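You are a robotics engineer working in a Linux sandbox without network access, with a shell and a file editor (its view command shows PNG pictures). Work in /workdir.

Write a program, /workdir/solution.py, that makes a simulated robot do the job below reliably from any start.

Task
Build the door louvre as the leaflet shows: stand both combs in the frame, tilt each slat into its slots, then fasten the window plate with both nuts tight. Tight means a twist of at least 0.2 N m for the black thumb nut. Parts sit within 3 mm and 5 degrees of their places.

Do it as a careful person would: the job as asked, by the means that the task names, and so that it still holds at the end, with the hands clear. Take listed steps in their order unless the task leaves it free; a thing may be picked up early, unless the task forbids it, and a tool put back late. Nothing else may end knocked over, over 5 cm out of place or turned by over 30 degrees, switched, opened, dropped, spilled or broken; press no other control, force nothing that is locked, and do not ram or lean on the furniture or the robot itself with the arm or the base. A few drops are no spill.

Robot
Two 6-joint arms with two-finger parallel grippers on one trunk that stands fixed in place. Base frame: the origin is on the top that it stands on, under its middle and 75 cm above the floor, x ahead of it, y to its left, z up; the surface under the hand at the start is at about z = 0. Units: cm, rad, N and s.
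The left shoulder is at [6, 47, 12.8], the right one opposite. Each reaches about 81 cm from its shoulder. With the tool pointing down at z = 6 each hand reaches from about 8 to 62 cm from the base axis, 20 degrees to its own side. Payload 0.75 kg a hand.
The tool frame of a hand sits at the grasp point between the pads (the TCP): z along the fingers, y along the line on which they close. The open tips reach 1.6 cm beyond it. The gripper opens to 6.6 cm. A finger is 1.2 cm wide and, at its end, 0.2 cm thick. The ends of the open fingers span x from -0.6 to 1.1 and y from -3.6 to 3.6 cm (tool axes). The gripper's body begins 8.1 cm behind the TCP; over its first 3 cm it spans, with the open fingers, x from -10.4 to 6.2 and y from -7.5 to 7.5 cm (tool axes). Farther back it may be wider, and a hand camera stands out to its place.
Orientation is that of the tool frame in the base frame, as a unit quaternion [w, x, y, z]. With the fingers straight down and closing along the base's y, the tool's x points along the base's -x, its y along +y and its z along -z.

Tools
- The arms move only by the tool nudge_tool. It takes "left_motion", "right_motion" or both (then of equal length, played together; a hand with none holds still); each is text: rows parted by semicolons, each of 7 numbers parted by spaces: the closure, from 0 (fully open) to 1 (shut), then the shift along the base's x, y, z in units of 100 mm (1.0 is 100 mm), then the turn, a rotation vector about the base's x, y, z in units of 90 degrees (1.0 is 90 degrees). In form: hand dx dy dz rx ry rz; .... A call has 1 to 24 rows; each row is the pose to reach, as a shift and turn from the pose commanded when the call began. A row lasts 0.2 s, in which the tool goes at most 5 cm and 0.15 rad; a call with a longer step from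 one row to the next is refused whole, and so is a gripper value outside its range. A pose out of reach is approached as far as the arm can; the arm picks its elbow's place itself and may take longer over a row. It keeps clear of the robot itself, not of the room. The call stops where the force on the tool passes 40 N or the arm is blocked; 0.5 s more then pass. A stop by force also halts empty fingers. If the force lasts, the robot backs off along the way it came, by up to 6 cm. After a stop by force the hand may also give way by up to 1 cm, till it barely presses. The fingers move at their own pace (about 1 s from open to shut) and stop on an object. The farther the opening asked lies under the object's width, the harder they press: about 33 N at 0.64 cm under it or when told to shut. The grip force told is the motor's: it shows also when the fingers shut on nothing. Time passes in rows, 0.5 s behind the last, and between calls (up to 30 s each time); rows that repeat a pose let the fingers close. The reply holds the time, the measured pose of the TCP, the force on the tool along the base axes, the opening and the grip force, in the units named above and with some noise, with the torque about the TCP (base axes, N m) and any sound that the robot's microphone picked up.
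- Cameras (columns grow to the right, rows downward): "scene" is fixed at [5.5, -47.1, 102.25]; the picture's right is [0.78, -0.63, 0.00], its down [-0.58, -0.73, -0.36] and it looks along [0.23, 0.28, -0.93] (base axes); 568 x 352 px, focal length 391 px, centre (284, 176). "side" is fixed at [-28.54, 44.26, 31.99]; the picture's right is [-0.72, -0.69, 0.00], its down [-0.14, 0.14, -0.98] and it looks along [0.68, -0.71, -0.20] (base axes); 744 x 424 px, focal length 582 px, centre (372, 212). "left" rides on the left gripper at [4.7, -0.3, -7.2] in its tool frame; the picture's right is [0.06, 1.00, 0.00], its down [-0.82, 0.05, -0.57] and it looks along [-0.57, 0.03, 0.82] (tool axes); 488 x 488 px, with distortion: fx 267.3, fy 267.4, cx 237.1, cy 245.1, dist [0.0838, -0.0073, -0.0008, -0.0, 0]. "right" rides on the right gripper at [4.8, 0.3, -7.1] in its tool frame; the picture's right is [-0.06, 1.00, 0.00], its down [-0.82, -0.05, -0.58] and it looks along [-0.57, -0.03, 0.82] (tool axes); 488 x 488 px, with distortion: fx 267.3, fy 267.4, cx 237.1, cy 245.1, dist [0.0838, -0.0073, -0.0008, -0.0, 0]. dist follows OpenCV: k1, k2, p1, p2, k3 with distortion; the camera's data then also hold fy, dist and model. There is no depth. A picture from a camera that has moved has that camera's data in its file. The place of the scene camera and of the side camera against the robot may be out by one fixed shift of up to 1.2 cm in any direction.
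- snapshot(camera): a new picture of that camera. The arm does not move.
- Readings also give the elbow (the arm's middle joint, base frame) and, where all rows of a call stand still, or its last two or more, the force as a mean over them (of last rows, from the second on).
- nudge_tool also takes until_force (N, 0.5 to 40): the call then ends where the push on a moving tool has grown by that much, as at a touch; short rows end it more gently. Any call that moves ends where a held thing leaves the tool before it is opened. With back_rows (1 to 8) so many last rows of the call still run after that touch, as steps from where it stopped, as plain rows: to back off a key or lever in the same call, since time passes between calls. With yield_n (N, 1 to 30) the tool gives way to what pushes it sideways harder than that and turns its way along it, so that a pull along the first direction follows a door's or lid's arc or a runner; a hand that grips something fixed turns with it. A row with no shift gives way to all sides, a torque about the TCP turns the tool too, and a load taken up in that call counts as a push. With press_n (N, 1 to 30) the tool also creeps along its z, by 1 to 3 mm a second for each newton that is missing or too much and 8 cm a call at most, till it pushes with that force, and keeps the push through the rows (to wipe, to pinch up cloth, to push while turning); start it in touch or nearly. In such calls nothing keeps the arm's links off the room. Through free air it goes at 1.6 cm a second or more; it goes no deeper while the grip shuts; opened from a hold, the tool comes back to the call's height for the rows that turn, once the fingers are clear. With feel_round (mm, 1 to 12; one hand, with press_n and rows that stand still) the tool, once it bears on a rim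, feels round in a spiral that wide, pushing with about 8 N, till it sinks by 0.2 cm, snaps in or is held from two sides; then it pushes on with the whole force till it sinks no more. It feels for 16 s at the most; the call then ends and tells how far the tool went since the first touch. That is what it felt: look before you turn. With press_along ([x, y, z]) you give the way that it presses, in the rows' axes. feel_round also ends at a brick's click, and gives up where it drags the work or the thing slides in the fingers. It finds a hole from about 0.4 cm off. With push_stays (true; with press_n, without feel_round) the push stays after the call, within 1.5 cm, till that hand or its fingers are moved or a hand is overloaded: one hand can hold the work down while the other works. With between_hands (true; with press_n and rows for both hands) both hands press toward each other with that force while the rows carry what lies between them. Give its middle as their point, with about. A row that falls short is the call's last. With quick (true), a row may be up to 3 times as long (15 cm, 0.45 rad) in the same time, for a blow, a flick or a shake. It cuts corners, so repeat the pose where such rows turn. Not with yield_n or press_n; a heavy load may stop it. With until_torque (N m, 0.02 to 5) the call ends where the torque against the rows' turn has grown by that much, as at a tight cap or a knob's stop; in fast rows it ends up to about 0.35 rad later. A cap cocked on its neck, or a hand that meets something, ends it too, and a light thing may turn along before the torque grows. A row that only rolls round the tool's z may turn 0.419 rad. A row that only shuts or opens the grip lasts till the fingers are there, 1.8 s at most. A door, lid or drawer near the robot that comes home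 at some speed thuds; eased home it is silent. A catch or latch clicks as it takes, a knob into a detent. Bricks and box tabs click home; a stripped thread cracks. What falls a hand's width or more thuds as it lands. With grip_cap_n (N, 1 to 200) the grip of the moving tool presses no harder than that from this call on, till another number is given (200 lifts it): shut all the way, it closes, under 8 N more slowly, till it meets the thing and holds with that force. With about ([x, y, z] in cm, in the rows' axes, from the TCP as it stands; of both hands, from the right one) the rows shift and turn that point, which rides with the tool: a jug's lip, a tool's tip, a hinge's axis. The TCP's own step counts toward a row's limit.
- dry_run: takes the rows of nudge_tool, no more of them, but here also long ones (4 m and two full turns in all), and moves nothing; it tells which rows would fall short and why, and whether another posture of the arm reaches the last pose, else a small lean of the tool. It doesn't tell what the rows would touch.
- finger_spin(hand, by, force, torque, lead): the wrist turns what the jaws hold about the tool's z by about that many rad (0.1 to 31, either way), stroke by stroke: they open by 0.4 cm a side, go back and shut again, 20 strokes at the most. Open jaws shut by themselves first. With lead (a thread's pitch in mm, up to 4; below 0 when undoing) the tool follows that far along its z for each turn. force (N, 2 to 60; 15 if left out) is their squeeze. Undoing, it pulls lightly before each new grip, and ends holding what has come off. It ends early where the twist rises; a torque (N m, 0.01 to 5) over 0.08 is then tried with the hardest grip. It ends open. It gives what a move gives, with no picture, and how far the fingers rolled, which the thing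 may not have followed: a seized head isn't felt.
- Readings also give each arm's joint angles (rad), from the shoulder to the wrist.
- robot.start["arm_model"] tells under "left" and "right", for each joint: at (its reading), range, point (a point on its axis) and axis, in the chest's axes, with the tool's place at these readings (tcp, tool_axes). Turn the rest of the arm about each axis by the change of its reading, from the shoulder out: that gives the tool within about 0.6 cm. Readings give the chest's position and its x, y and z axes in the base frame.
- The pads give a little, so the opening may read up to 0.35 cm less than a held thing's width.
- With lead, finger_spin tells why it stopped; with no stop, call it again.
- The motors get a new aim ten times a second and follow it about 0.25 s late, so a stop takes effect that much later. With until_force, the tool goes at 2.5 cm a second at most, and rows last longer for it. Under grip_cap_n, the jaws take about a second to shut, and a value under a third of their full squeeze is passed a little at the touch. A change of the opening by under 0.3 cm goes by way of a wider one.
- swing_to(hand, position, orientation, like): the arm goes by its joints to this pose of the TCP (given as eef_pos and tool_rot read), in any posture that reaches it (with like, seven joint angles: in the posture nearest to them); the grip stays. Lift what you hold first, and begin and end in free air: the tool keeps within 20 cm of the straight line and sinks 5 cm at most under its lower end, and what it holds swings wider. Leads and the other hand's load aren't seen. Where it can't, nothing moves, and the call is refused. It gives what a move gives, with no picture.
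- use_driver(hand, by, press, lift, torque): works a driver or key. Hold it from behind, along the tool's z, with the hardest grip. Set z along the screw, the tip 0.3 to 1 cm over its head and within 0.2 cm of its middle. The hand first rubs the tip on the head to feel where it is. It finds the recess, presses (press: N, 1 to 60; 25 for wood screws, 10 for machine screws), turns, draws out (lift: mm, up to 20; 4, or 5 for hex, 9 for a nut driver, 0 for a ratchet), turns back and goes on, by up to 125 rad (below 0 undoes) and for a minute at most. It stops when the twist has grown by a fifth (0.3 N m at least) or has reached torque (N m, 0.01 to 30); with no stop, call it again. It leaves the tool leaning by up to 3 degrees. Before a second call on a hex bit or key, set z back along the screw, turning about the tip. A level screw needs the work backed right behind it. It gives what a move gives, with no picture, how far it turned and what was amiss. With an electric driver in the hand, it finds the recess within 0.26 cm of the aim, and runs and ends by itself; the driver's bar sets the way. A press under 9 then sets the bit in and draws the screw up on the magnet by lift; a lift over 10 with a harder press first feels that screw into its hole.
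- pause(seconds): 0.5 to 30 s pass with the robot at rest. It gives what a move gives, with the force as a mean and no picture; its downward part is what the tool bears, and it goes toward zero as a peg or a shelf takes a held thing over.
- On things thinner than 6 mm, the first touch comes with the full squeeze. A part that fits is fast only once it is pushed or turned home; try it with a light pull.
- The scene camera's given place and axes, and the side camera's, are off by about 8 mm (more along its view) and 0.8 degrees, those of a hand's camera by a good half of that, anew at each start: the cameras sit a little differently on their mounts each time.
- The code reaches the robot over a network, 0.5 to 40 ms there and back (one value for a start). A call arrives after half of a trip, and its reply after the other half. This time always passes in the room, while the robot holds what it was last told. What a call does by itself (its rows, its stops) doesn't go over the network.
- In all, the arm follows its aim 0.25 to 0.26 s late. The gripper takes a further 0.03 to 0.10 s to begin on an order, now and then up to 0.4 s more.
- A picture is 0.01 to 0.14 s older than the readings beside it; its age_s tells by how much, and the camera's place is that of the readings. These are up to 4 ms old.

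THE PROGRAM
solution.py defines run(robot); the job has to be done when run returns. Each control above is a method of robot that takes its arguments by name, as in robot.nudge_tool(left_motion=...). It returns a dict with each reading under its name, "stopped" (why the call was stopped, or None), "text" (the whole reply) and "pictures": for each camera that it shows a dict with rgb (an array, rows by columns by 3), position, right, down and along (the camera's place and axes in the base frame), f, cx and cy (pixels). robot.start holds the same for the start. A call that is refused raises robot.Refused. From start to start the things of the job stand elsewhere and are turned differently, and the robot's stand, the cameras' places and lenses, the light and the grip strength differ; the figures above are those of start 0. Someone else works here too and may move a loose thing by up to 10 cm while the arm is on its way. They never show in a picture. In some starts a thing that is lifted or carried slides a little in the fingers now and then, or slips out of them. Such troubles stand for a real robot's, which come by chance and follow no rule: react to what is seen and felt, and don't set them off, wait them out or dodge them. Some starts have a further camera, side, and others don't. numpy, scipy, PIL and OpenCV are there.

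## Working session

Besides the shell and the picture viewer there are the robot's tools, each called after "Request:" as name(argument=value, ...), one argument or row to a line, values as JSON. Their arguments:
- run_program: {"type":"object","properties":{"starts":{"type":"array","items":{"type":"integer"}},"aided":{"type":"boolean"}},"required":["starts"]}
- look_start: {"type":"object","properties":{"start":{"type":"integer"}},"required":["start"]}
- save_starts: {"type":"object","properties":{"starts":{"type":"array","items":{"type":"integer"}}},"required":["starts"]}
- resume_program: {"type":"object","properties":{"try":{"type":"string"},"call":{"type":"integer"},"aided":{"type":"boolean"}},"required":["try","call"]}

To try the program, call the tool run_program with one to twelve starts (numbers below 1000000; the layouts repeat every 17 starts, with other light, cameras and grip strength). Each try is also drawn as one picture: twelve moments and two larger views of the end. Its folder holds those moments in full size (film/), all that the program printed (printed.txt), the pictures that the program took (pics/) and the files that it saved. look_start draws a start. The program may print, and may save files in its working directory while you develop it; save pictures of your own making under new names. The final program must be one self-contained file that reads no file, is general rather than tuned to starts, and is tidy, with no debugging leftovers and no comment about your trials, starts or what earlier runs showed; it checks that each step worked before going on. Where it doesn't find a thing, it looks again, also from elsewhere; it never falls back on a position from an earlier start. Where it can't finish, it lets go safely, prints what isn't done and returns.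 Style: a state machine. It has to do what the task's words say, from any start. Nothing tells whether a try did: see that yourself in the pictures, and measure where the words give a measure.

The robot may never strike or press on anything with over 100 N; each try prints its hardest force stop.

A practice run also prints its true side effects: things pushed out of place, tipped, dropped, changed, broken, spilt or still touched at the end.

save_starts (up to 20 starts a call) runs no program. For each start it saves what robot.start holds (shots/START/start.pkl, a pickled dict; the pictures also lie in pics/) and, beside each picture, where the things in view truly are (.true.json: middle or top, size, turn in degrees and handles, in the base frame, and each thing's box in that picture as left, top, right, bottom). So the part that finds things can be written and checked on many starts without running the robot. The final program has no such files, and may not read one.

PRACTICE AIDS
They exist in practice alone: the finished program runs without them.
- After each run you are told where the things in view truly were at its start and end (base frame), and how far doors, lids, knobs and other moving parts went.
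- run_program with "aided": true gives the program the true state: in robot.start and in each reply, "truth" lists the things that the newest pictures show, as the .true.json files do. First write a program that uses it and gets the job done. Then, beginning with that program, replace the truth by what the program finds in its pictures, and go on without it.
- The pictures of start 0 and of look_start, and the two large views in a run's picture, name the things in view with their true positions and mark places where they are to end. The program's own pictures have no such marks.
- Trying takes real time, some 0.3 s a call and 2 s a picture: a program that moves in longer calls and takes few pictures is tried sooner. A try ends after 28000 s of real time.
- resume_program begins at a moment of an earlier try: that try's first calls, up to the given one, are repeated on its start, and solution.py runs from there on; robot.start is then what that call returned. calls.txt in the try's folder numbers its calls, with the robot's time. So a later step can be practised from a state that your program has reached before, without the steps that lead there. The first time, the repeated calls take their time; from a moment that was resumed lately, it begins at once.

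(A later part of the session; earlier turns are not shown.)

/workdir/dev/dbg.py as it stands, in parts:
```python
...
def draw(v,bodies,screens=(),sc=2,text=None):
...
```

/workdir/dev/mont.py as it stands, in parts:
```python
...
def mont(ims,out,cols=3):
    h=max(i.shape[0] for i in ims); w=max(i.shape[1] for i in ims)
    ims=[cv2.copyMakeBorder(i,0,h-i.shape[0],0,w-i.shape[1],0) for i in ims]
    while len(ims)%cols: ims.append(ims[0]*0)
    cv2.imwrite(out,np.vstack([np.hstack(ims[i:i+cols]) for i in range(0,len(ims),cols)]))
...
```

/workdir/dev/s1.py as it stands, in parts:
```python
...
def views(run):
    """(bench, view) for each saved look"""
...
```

```bash
cd /workdir/dev; cat > q13.py <<'EOF'
# q13 run:view ... -> pictures with the slat drawn at the given pose (x,y,z,yaw in true frame), optional
from s1 import *
ims=[]
for a in sys.argv[1:]:
    run,names=a.split(':'); V=dict(views(run))
    for n in names.split(','):
        k=[k for k in V if k[1:4]=='%03d'%int(n)][0]; b,v=V[k]()
        ims.append(cv2.resize(draw(v,[],sc=2,text=run[-2:]+k),(500,500),interpolation=cv2.INTER_AREA))
mont(ims,'/workdir/v/a.png',4)
EOF
grep -n "look " ../runs/022_start70/log.txt | sed -n '/ 30[0-9]  /,$p' | head -12;  for s in 71 73 76; do echo; echo $s; awk '/INJECT/{b=""} {b=b"\n"$0} END{print b}' ../runs/022_start$s/log.txt | grep "look \|find \|Setb\| grip \|push" | cut -c1-150 | head -42; done
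```

```text
632: 308       look  r 0.84 675 [ 0.05  0.08 -0.02  0.04 -0.02  0.07]
636: 310       look  r 0.95 492 [ 0.12  0.03  0.03 -0.22 -0.13  0.19]
640: 312       look  r 0.91 566 [ 0.01  0.04  0.02 -0.18 -0.07  0.05]
644: 314       look  r 0.78 1250 [-0.17 -0.08  0.03  0.06 -0.09  0.  ]
648: 316       look  r 0.83 1183 [-0.22  0.13  0.14  0.06  0.15  0.05]
653: 318       look  r 0.90 402 [ 0.13  0.03  0.03  0.09 -0.07 -0.19]
661: 320       look  r 0.85 1632 [ 0.03 -0.1  -0.   -0.22 -0.05  0.36]
665: 322       look  r 0.84 1520 [ 0.06 -0.08  0.03 -0.22  0.04  0.13]
669: 324       look  r 0.86 575 [ 0.09  0.01 -0.   -0.15 -0.15 -0.02]
673: 326       look  r 0.84 1390 [-0.05 -0.07 -0.03 -0.08 -0.03 -0.16]
677: 328       look  r 0.85 1326 [-0.09  0.05  0.13 -0.16  0.14 -0.12]
682: 330       look  r 0.92 493 [ 0.05 -0.    0.   -0.01 -0.14  0.13]

71
Setback in hand_over: a move was stopped
 227 360.8 grip  l [ 0.02  0.02 -0.   -0.02 -0.11  0.02] F [ 0.3 -0.9 -0.2] w 0.61
 228 362.2 push  l [ 0.67 -0.02  2.21 -2.33 -0.97  0.25] F [-0.1 -0.4 -0.7] w 0.61
 232       look  r 0.92 675 [ 0.02  0.05  0.01 -0.02 -0.07 -0.  ]
           find    ['0.93 [26.  -2.2  2.3] 24', '0.93 [26.  -2.2  2.3] 24', '0.77 [25.9 -2.3  2.9] 0', '0.34 [23.   8.5  2.9] 0']
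 234       look  r 0.87 1010 [-0.   -0.02  0.06  0.    0.14  0.16]
           find    ['0.98 [26.1 -2.2  2.2] 26', '0.97 [26.1 -2.2  2.2] 26', '0.69 [26.  -2.4  2.9] 0', '0.14 [27.   1.1  2.9] 0']
 235 379.2 push  r [ 0.18 -0.07  0.32  0.17 -0.13 -0.26] F [-0.6 -4.3  2.7] w 4.87
 236 380.5 grip  r [ 0.07  0.15 -0.09  0.17 -0.31  0.18] F [-0.2 -3.2  1.2] w 0.0
Setback in pick: the fingers did not close on the part
 237 381.5 grip  r [-0.02  0.06  0.02  0.12  0.03 -0.22] F [ 0.  -1.1  1.1] w 0.61
 238 382.8 push  r [ 0.22 -0.03 -0.02  0.22 -0.66  0.57] F [ 1.8  2.1 -1.2] w 0.61
 240       look  r 0.91 1413 [-0.03 -0.04  0.04 -0.15  0.02  0.03]
           find    ['0.92 [26.1 -2.1  2.1] 23', '0.62 [26.1 -2.1  2.1] 6', '0.57 [ 50.3 -15.7   6.3] 0', '0.48 [26.2 -2.   1.4] 0']
Setback in pick: no hand can take the part as it lies
 242       look  r 0.91 1015 [-0.04 -0.    0.01 -0.06  0.12  0.03]
           find    ['0.93 [26.1 -2.1  2.2] 23', '0.93 [26.  -2.1  2.3] 25', '0.54 [ 50.2 -15.8   6.3] 0', '0.47 [25.9 -2.2  2.9] 0']
Setback in pick: no hand can take the part as it lies
 244       look  r 0.92 697 [ 0.02  0.03  0.01 -0.05 -0.03  0.01]
           find    ['0.91 [26.1 -2.1  2.2] 22', '0.91 [26.1 -2.1  2.3] 25', '0.77 [26.  -2.2  2.9] 0', '0.37 [26.2 -2.   1.4] 0']
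 246       look  r 0.96 767 [ 0.02  0.03  0.01 -0.09 -0.04  0.06]
           find    ['0.98 [26.  -2.1  2.4] 26', '0.98 [26.  -2.1  2.3] 25', '0.79 [25.8 -2.1  2.9] 0', '0.24 [26.3 -2.   1.4] 0']
 248       look  r 0.95 899 [-0.08 -0.07  0.02 -0.18  0.17  0.07]
           find    ['0.53 [48.9 -4.9  4.3] 38', '0.44 [25.9 -2.3  2.9] 0', '0.29 [26.2 -2.2  1.4] 0', '0.11 [26.2 -2.2  1.4] 0']
 250       look  r 0.86 1203 [ 0.01  0.01 -0.02  0.02 -0.01 -0.05]
           find    ['0.53 [ 25.5 -24.9   1.2] 7', '0.50 [ 24.4 -24.5   3.2] 13', '0.46 [ 25.6 -23.9   1. ] 7', '0.30 [ 25.2 -24.8   1.4] 0']
 252       look  r 0.89 1140 [ 0.   -0.04  0.08 -0.12 -0.04  0.  ]
           find    ['0.53 [ 49.4 -16.3   6.3] 0', '0.47 [ 48.9 -16.6   4.6] 37', '0.47 [ 49.2 -19.    6.3] 0', '0.46 [ 49.  -19.    5.3] 30']
 254       look  l 0.87 185 [ 0.06 -0.01 -0.05 -0.09 -0.01  0.04]
           find    ['0.75 [21.6 10.3  2.1] 37', '0.06 [24.1 10.4  2.9] 0', '0.04 [24.  10.4  2.7] 4', '-0.01 [23.  10.3  1.8] 11']
Setback in pick: no hand can take the part as it lies
 256       look  r 0.92 1413 [-0.05 -0.05  0.04 -0.12  0.16  0.17]
           find    ['0.94 [26.  -2.1  2.3] 25', '0.61 [26.1 -2.   2. ] 4', '0.58 [ 50.2 -15.7   6.3] 0', '0.50 [26.2 -2.   1.4] 0']
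 258       look  r 0.88 1454 [-0.01 -0.06  0.03 -0.11  0.09  0.09]
           find    ['0.96 [26.  -2.1  2.3] 25', '0.66 [25.9 -2.1  2.6] 8', '0.49 [25.7 -2.1  2.9] 0', '0.46 [26.3 -2.   1.4] 0']
 260       look  r 0.88 795 [-0.08  0.05  0.02  0.03  0.14  0.06]
           find    ['0.96 [26.1 -2.   2.5] 25', '0.86 [26.2 -2.2  1.4] 21', '0.59 [48.8 -4.5  4.4] 39', '0.42 [ 49.2 -12.4   6.3] 0']
 262       look  r 0.91 1308 [ 0.05  0.01 -0.06 -0.05 -0.09 -0.02]
           find    ['0.57 [ 25.5 -25.1   1.1] 8', '0.52 [ 24.4 -24.4   3.2] 14', '0.51 [ 12.  -40.8   0.3] 5', '0.50 [ 11.9 -40.9   0.2] 0']
 264       look  r 0.91 1182 [-0.02 -0.09  0.04 -0.24  0.09 -0.02]
           find    ['0.28 [ 24.5 -24.5   2.9] 0', '0.19 [ 24.5 -24.5   3. ] 2', '-0.13 [ 28.1 -25.3   2.9] 7', '-0.14 [ 28.1 -24.7   2.9] 4']
 266       look  l 0.94 531 [ 0.03 -0.02 -0.04 -0.02  0.01  0.12]

73
Setback in hand_over: a move was stopped
 173 280.9 grip  l [-0.01 -0.01  0.04  0.09  0.05 -0.04] F [ 0.5 -2.3 -1. ] w 0.61
 174 282.2 push  l [ 0.6  -0.12  2.29 -2.15 -0.92  0.61] F [ 0.2 -0.4 -1.9] w 0.61
 178       look  r 0.91 1049 [-0.01  0.05 -0.01 -0.08  0.11  0.01]
           find    ['0.78 [ 17.5 -10.5   0.1] 0', '0.74 [ 17.6 -10.5  -0.1] 2', '0.59 [ 24.7 -23.8   2.7] 12', '0.31 [ 25.2 -24.2   1.4] 0']
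 180       look  r 0.86 660 [ 0.08 -0.01 -0.04 -0.07 -0.23 -0.04]
           find    ['0.46 [ 17.5 -10.4   0.1] 0', '0.43 [ 17.5 -10.4   0.1] 0', '0.15 [34.1 16.6  2. ] 17', '0.10 [27.3 -0.4  2.9] 0']
Setback in pick: the part is not where it was
 182       look  r 0.92 1342 [-0.02 -0.01 -0.03 -0.09  0.18  0.15]
           find    ['0.56 [ 17.5 -10.5   0.2] 0', '0.51 [ 17.5 -10.5   0.3] 2', '-0.11 [23.4  4.6  1.8] 3', '-0.18 [23.6  4.8  1.4] 0']
 184       look  r 0.92 1360 [-0.02 -0.03  0.01 -0.13  0.12  0.09]
           find    ['0.80 [ 17.3 -10.4   0.4] 7', '0.63 [ 17.5 -10.5   0.2] 0', '0.10 [24.3  9.2  2.4] 0', '0.05 [24.1  8.8  2.9] 0']
 186       look  l 0.87 564 [ 0.08  0.03 -0.02  0.05 -0.15 -0.1 ]
           find    ['0.36 [34.4 16.9  1.3] 22', '0.15 [27.4  4.1  2.9] 0', '0.14 [27.4  4.1  2.9] 0', '0.12 [33.8 17.1  3.8] 37']
 187 327.7 push  l [-0.22 -0.46  0.71 -1.15 -0.01  0.2 ] F [-2.1  1.9  5.4] w 4.83
 188 329.0 grip  l [-0.9  -0.28 -0.14 -0.5   0.48 -1.06] F [-2.8  1.9  5.4] w 0.0
Setback in pick: the fingers did not close on the part
 189 329.9 grip  l [ 0.43 -0.02  0.01 -0.2  -0.35  0.26] F [-2.4 -2.1  5.5] w 0.61
 190 331.3 push  l [ 0.07 -0.14 -0.23 -0.29 -0.44 -0.12] F [ 0.   0.1 -1.4] w 0.61
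 192       look  r 0.91 1128 [-0.02 -0.03  0.   -0.09  0.09  0.04]
           find    ['0.41 [ 18.2 -11.6   0.5] 6', '0.30 [ 18.4 -11.6   0.2] 0', '0.29 [ 18.4 -11.6  -0.1] 4', '-0.10 [ 18.  -11.7   1.4] 0']
 194       look  r 0.95 1149 [ 0.05  0.01  0.02 -0.09 -0.06 -0.09]
           find    ['0.77 [ 18.2 -11.5   0.5] 7', '0.75 [ 18.1 -11.4   0.7] 7', '0.59 [ 24.3 -23.2   2.9] 0', '0.50 [ 24.6 -23.3   2.5] 2']
 197       look  r 0.62 36 [-0.    0.    0.    0.02 -0.16  0.2 ]
           find    ['0.44 [ 12.  -40.7   0.6] 18', '0.26 [ 12.1 -40.5   0.2] 0', '0.24 [ 18.3 -11.5   0.2] 0', '0.11 [ 18.4 -11.5   0.1] 2']
Setback in pick: the part is not where it was
 200       look  r 0.91 1042 [ 0.    0.04 -0.03 -0.03 -0.01  0.05]
           find    ['0.57 [ 24.7 -23.9   2.7] 12', '0.53 [ 18.4 -11.6  -0.1] 3', '0.52 [ 18.4 -11.6  -0.1] 3', '0.51 [ 18.3 -11.6   0.2] 0']
 202       look  r 0.97 874 [ 0.07  0.01  0.03 -0.07 -0.12  0.05]
           find    ['0.50 [ 18.4 -11.5   0.2] 0', '0.47 [ 18.3 -11.6   0.2] 2', '0.44 [ 18.4 -11.6   0.2] 1', '0.12 [ 17.8 -11.4   1.4] 0']
 204       look  r 0.90 1231 [ 0.02  0.01 -0.02 -0.15  0.03  0.06]
           find    ['0.50 [ 24.4 -24.5   3.2] 13', '0.42 [ 24.3 -24.5   2.9] 0', '0.36 [ 18.4 -11.5   0.2] 0', '0.34 [ 18.4 -11.5   0. ] 5']
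 206       look  r 0.96 1178 [-0.04 -0.01  0.02 -0.05  0.09  0.04]
           find    ['-0.37 [28.4  8.8  1.4] 0', '-0.69 [29.6  6.7  1.3] 4']
 208       look  r 0.88 1179 [-0.02 -0.02  0.03 -0.02  0.01  0.03]
           find    ['0.82 [ 48.8 -15.9   4.8] 37', '0.56 [ 49.5 -15.9   6.3] 0', '0.49 [ 49.1 -18.7   5.8] 40', '0.46 [ 49.4 -18.7   6.3] 0']
Setback in pick: no hand can take the part as it lies
 210       look  r 0.92 1331 [-0.02 -0.04 -0.02 -0.03  0.1   0.07]
           find    ['0.46 [ 18.3 -11.6   0.2] 0', '0.43 [ 18.3 -11.6   0.3] 3', '0.41 [ 18.3 -11.6   0.2] 3', '0.00 [ 17.8 -11.6   1.4] 0']
 212       look  r 0.93 1248 [-0.02 -0.04  0.04 -0.09  0.06  0.11]
           find    ['0.86 [ 18.2 -11.4   0.5] 5', '0.85 [ 18.2 -11.5   0.4] 5', '0.54 [ 18.3 -11.5   0.2] 0', '0.42 [ 18.1 -10.8   1.4] 0']
 214       look  r 0.91 1279 [-0.02 -0.02  0.02 -0.02  0.03  0.09]

76
Setback in relay: a move was stopped
 103 164.4 grip  l [-0.01  0.   -0.02  0.   -0.   -0.  ] F [-0.4  0.5  0.8] w 5.39
 104 165.7 push  l [-0.07 -0.21  0.26 -0.46 -0.07  0.17] F [ 1.8 -2.3 -1.7] w 5.39
 105 166.6 grip  r [ 0.05  0.    0.02 -0.15 -0.09 -0.24] F [ 1.6  0.9 -2. ] w 0.61
 106 167.9 push  r [ 0.02 -0.15  0.9   1.2  -0.89 -0.4 ] F [ 1.7  1.2 -2.5] w 0.61
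 110       look  r 0.82 1019 [-0.09  0.04  0.06 -0.1   0.11  0.05]
           find    ['0.68 [21.3 -2.6  1.1] 29', '0.67 [21.3 -2.6  0.8] 29', '0.36 [21.2  5.3  3.1] 13', '0.33 [21.2  1.5  2.2] 29']
Setback in pick: no hand can take the part as it lies
 112       look  r 0.83 1133 [-0.01 -0.01  0.01 -0.01  0.08 -0.04]
           find    ['0.74 [21.  -2.6  1.4] 2', '0.72 [21.  -2.6  1.4] 0', '0.55 [ 49.9 -22.4   6.3] 0', '0.07 [ 51.  -22.7   7.8] 5']
 114       look  l 0.72 162 [0.08 0.06 0.11 0.07 0.07 0.16]
           find    ['0.19 [28.1 -0.3  2.9] 0', '0.19 [28.1 -0.3  2.9] 0', '0.17 [28.1 -0.4  3.1] 3', '0.16 [28.1 -0.4  3. ] 2']
Setback in pick: the part is not where it was
 116       look  r 0.81 988 [0.01 0.08 0.02 0.06 0.03 0.06]
           find    ['0.76 [ 50.3 -22.3   5.6] 22', '0.60 [21.2 -2.6  0.8] 29', '0.53 [ 50.1 -22.3   6.3] 0', '0.28 [ 24.7 -24.3   2.8] 24']
Setback in pick: no hand can take the part as it lies
 118       look  r 0.81 1018 [-0.03  0.01  0.03 -0.03  0.14  0.06]
           find    ['0.68 [21.2 -2.6  0.9] 29', '0.61 [21.2 -2.5  0.8] 28', '0.28 [28.2 -0.3  2.9] 0', '0.16 [28.2 -0.6  3.5] 1']
 120       look  r 0.89 976 [-0.01 -0.08 -0.01 -0.22 -0.03  0.07]
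           find    ['-0.05 [28.4  8.8  2.4] 3', '-0.17 [28.7  8.4  2.9] 0', '-0.40 [28.5  8.8  1.4] 0', '-0.73 [29.7  6.6  1.3] 2']
 122       look  r 0.90 888 [ 0.03  0.01 -0.   -0.04 -0.07  0.14]
           find    ['0.92 [21.2 -2.6  1. ] 12', '0.92 [21.2 -2.6  1. ] 11', '0.92 [21.2 -2.6  1. ] 11', '0.64 [21.1 -2.6  1.4] 0']
 124       look  r 0.85 1132 [ 0.01 -0.05  0.07  0.03 -0.01 -0.01]
           find    ['0.43 [ 48.5 -21.8   6.3] 0', '0.42 [ 48.6 -21.6   6.1] 4', '0.21 [ 24.4 -24.5   2.9] 0', '0.19 [ 24.5 -24.5   3. ] 2']
 126       look  r 0.85 1158 [ 0.06  0.05 -0.06  0.07 -0.03 -0.01]
           find    ['0.50 [ 24.4 -24.5   3.2] 13', '0.44 [ 24.3 -24.4   2.9] 0', '0.44 [ 25.6 -24.9   1. ] 6', '0.25 [ 25.2 -24.9   1.4] 0']
 128       look  r 0.89 560 [-0.01 -0.1   0.01 -0.24 -0.15  0.27]
           find    ['-0.05 [47.5 -4.7  3.4] 5', '-0.07 [47.7 -4.8  2.9] 0', '-0.73 [49.5 -5.4  0.2] 0', '-0.89 [49.5 -5.5  0.2] 1']
 130       look  r 0.79 681 [ 0.09 -0.15 -0.01 -0.1   0.01 -0.11]
           find    ['0.13 [ 47.1 -25.1   6. ] 1', '0.13 [ 47.  -25.1   6.3] 0', '0.10 [ 47.1 -23.    6. ] 1', '0.09 [ 47.  -23.3   6.3] 0']
 132       look  l 0.95 285 [ 0.02  0.01  0.01 -0.04 -0.07 -0.03]
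           find    ['0.24 [42.5 17.9  0.2] 0', '0.22 [43.5 17.9  1.2] 2', '0.18 [41.8 17.6  1.8] 10', '0.15 [42.5 17.7  2. ] 15']
 134       look  l 0.87 239 [ 0.02 -0.01 -0.05  0.02 -0.01  0.06]
           find    ['0.25 [20.   7.5  1.4] 0', '0.23 [20.   7.5  1.3] 4', '-0.08 [19.9  6.7  0.2] 0', '-0.10 [19.9 10.2  0.2] 0']
 136       look  r 0.89 823 [ 0.01  0.02 -0.01  0.02  0.03 -0.09]
           find    ['0.52 [ 35.9 -59.4   1.2] 10', '0.52 [ 35.8 -58.4   3.2] 16', '0.49 [ 35.7 -58.3   3.4] 17', '0.34 [ 42.8 -46.5   2.9] 0']
 138       look  r 0.89 992 [ 0.1   0.02 -0.03 -0.01 -0.16 -0.04]
           find    ['0.52 [ 12.6 -52.4   0.2] 0', '0.51 [ 12.6 -52.3   0.7] 3', '0.18 [ 14.4 -47.2   0.2] 0', '0.01 [ 23.5 -59.6   0.2] 0']
 140       look  l 0.98 155 [-0.02  0.   -0.02 -0.02 -0.04 -0.15]
           find    ['0.63 [43.9 17.8  0.7] 10', '0.34 [43.9 17.6  0.2] 0', '0.20 [44.7 14.3  2.9] 0', '0.16 [44.7 14.3  2.9] 2']
Setback in pick: no hand can take the part as it lies
 142       look  r 0.82 1142 [-0.01 -0.02 -0.    0.01  0.06 -0.05]
```

```bash
cd /workdir/dev; python3 q13.py 022_start70:308,310,316 022_start71:234,246 022_start73:178,180,186 022_start76:110,114,122,124
```

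```text
(no output)
```

View /workdir/v/a.png

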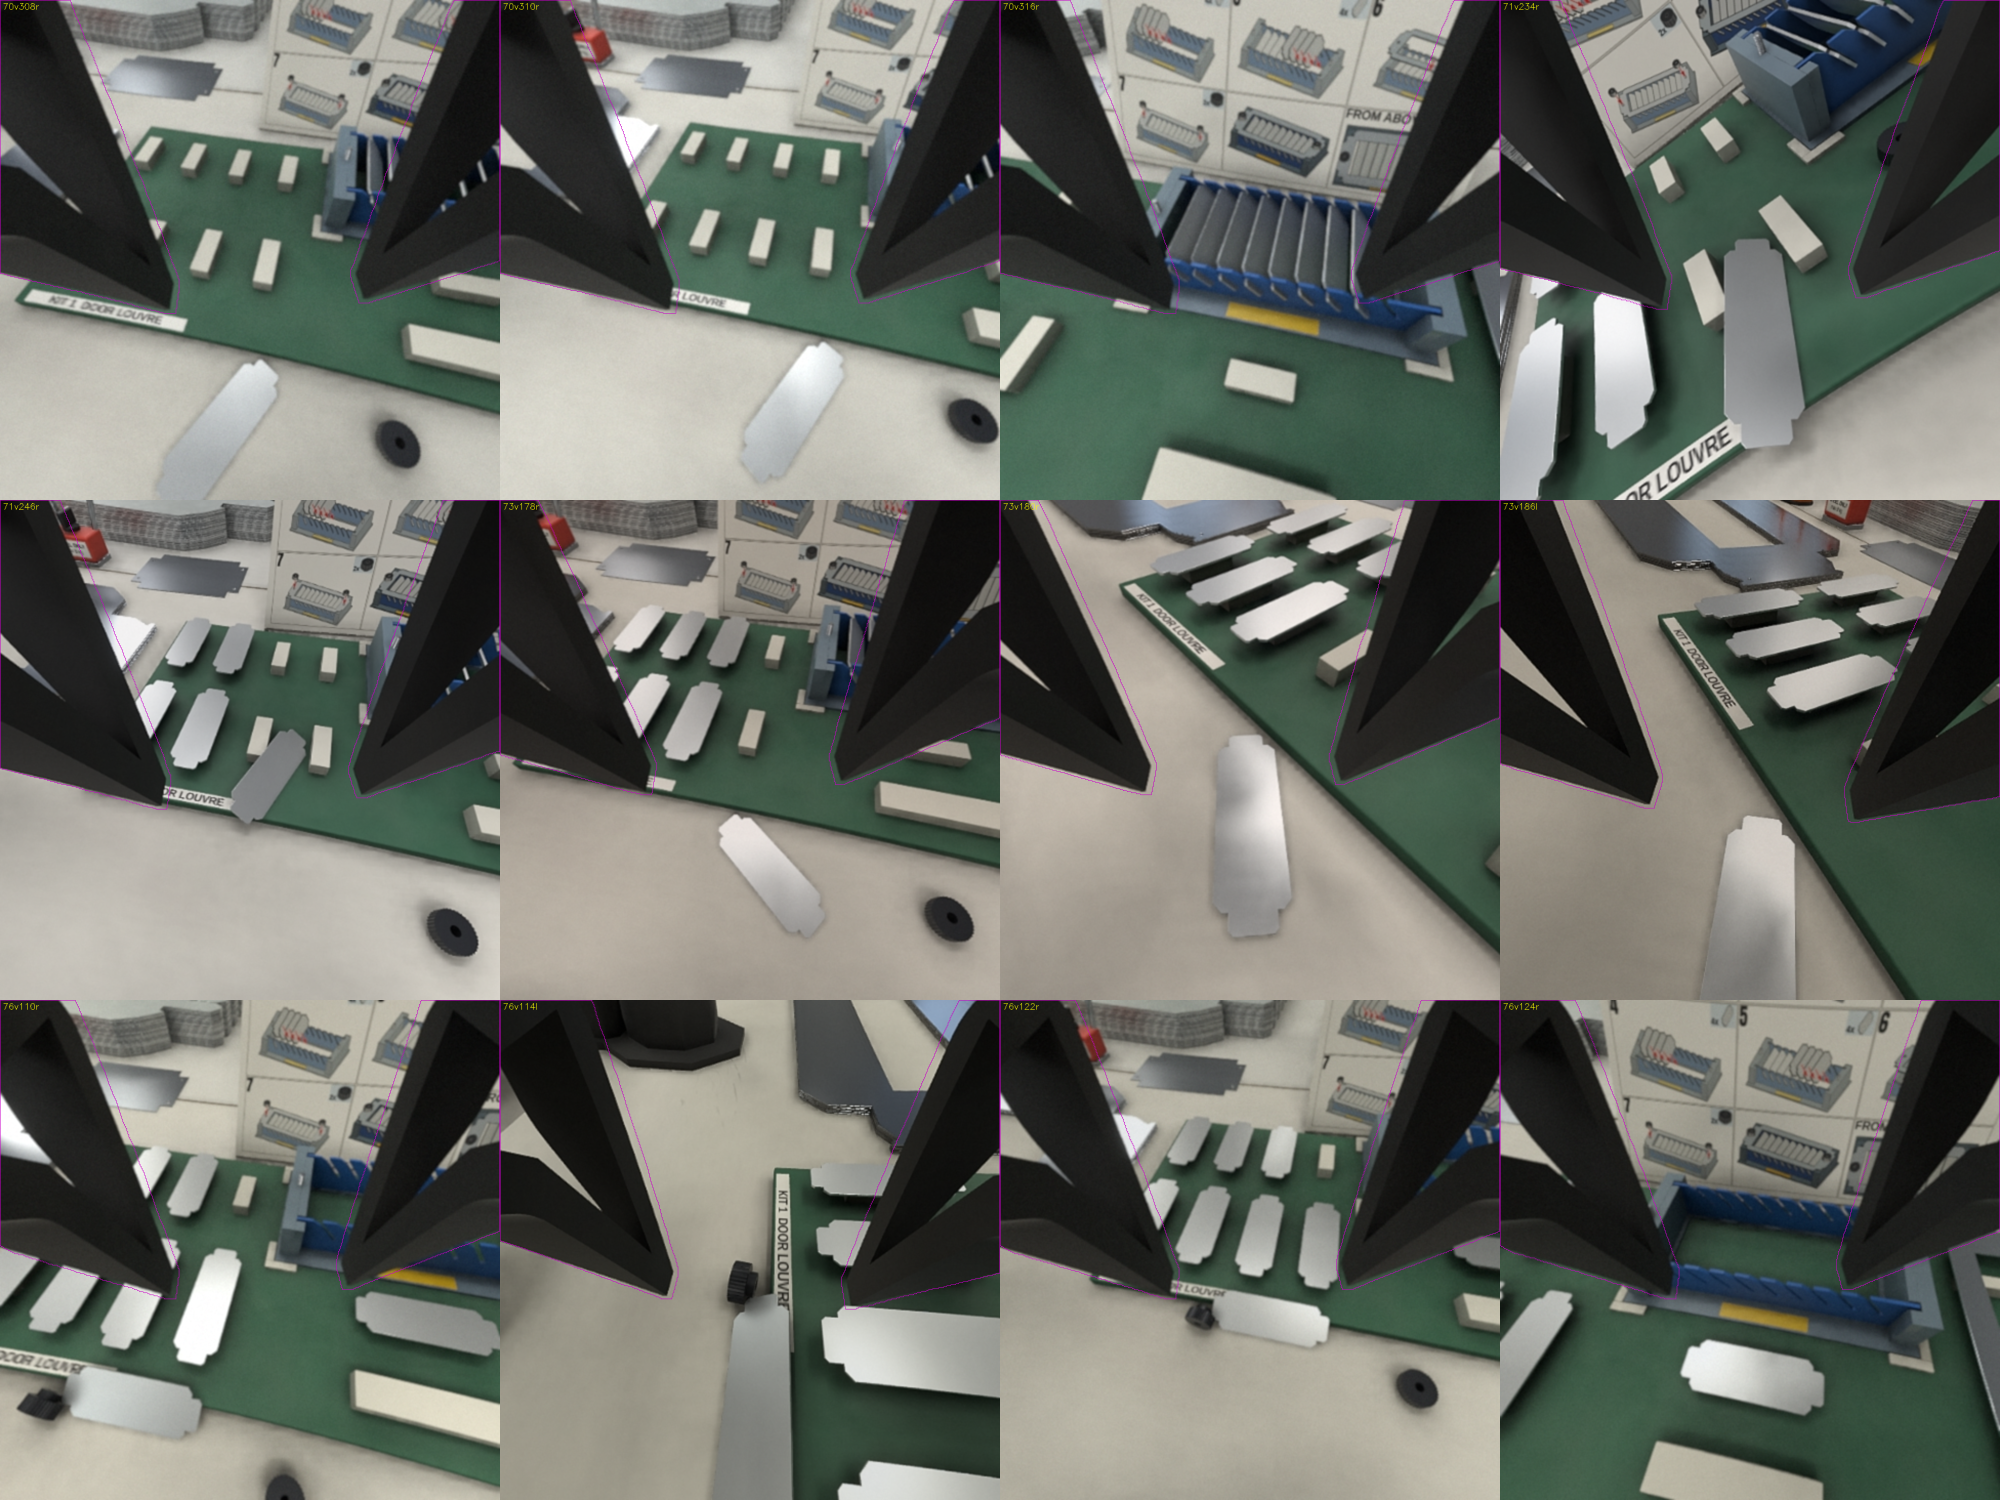

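```bash
cd /workdir/dev; cat > q14.py <<'EOF'
from s1 import *
ims=[]
def edges(v,blur=1.2,lo=12,hi=24,k=.6):
    logs=np.log(cv2.GaussianBlur(v.rgb,(0,0),blur)+30*v.light)
    tint=logs-logs.mean(2,keepdims=True)
    logs=logs+2*cv2.GaussianBlur(tint,(0,0),1.0)
    gx,gy=(cv2.Sobel(logs,cv2.CV_32F,*o)*125 for o in((1,0),(0,1)))
    mag=np.hypot(gx,gy).max(2); noise=np.percentile(mag[v.blocked==0],25)
    return cv2.Canny(gx.astype(np.int16),gy.astype(np.int16),2.2*noise,3.5*noise,L2gradient=True),noise
for a in sys.argv[1:]:
    run,names=a.split(':'); V=dict(views(run))
    for n in names.split(','):
        k=[k for k in V if k[1:4]=='%03d'%int(n)][0]; b,v=V[k]()
        e,noise=edges(v); im=np.clip(v.rgb[:,:,::-1],0,255).astype(np.uint8).copy(); im[(e>0)&(v.blocked==0)]=(0,0,255); im=np.ascontiguousarray(im[::-1,::-1])
        cv2.putText(im,'%s %s %.1f'%(run[-2:],k,noise),(5,18),0,.55,(0,255,255),1); ims.append(im)
mont(ims,'/workdir/v/a.png',4)
EOF
for s in 74 75 77; do awk '/INJECT/{b=""} {b=b"\n"$0} END{print b}' ../runs/022_start$s/log.txt | grep "look " | head -4 | cut -c1-24 | tr '\n' ' '; echo; done
```

```text
 178       look  r 0.90   180       look  r 0.95   182       look  r 0.87   184       look  r 0.98  
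  76       look  r 0.82    78       look  r 0.83    80       look  r 0.87    82       look  r 0.87  
 196       look  r 0.91   198       look  r 0.96   200       look  r 0.86   202       look  r 0.98  
```

```bash
cd /workdir/dev; python3 q14.py 022_start70:308,310 022_start73:180,186 022_start76:110,114 022_start74:178,180 022_start75:76,78 022_start77:196,198
```

```text
(no output)
```

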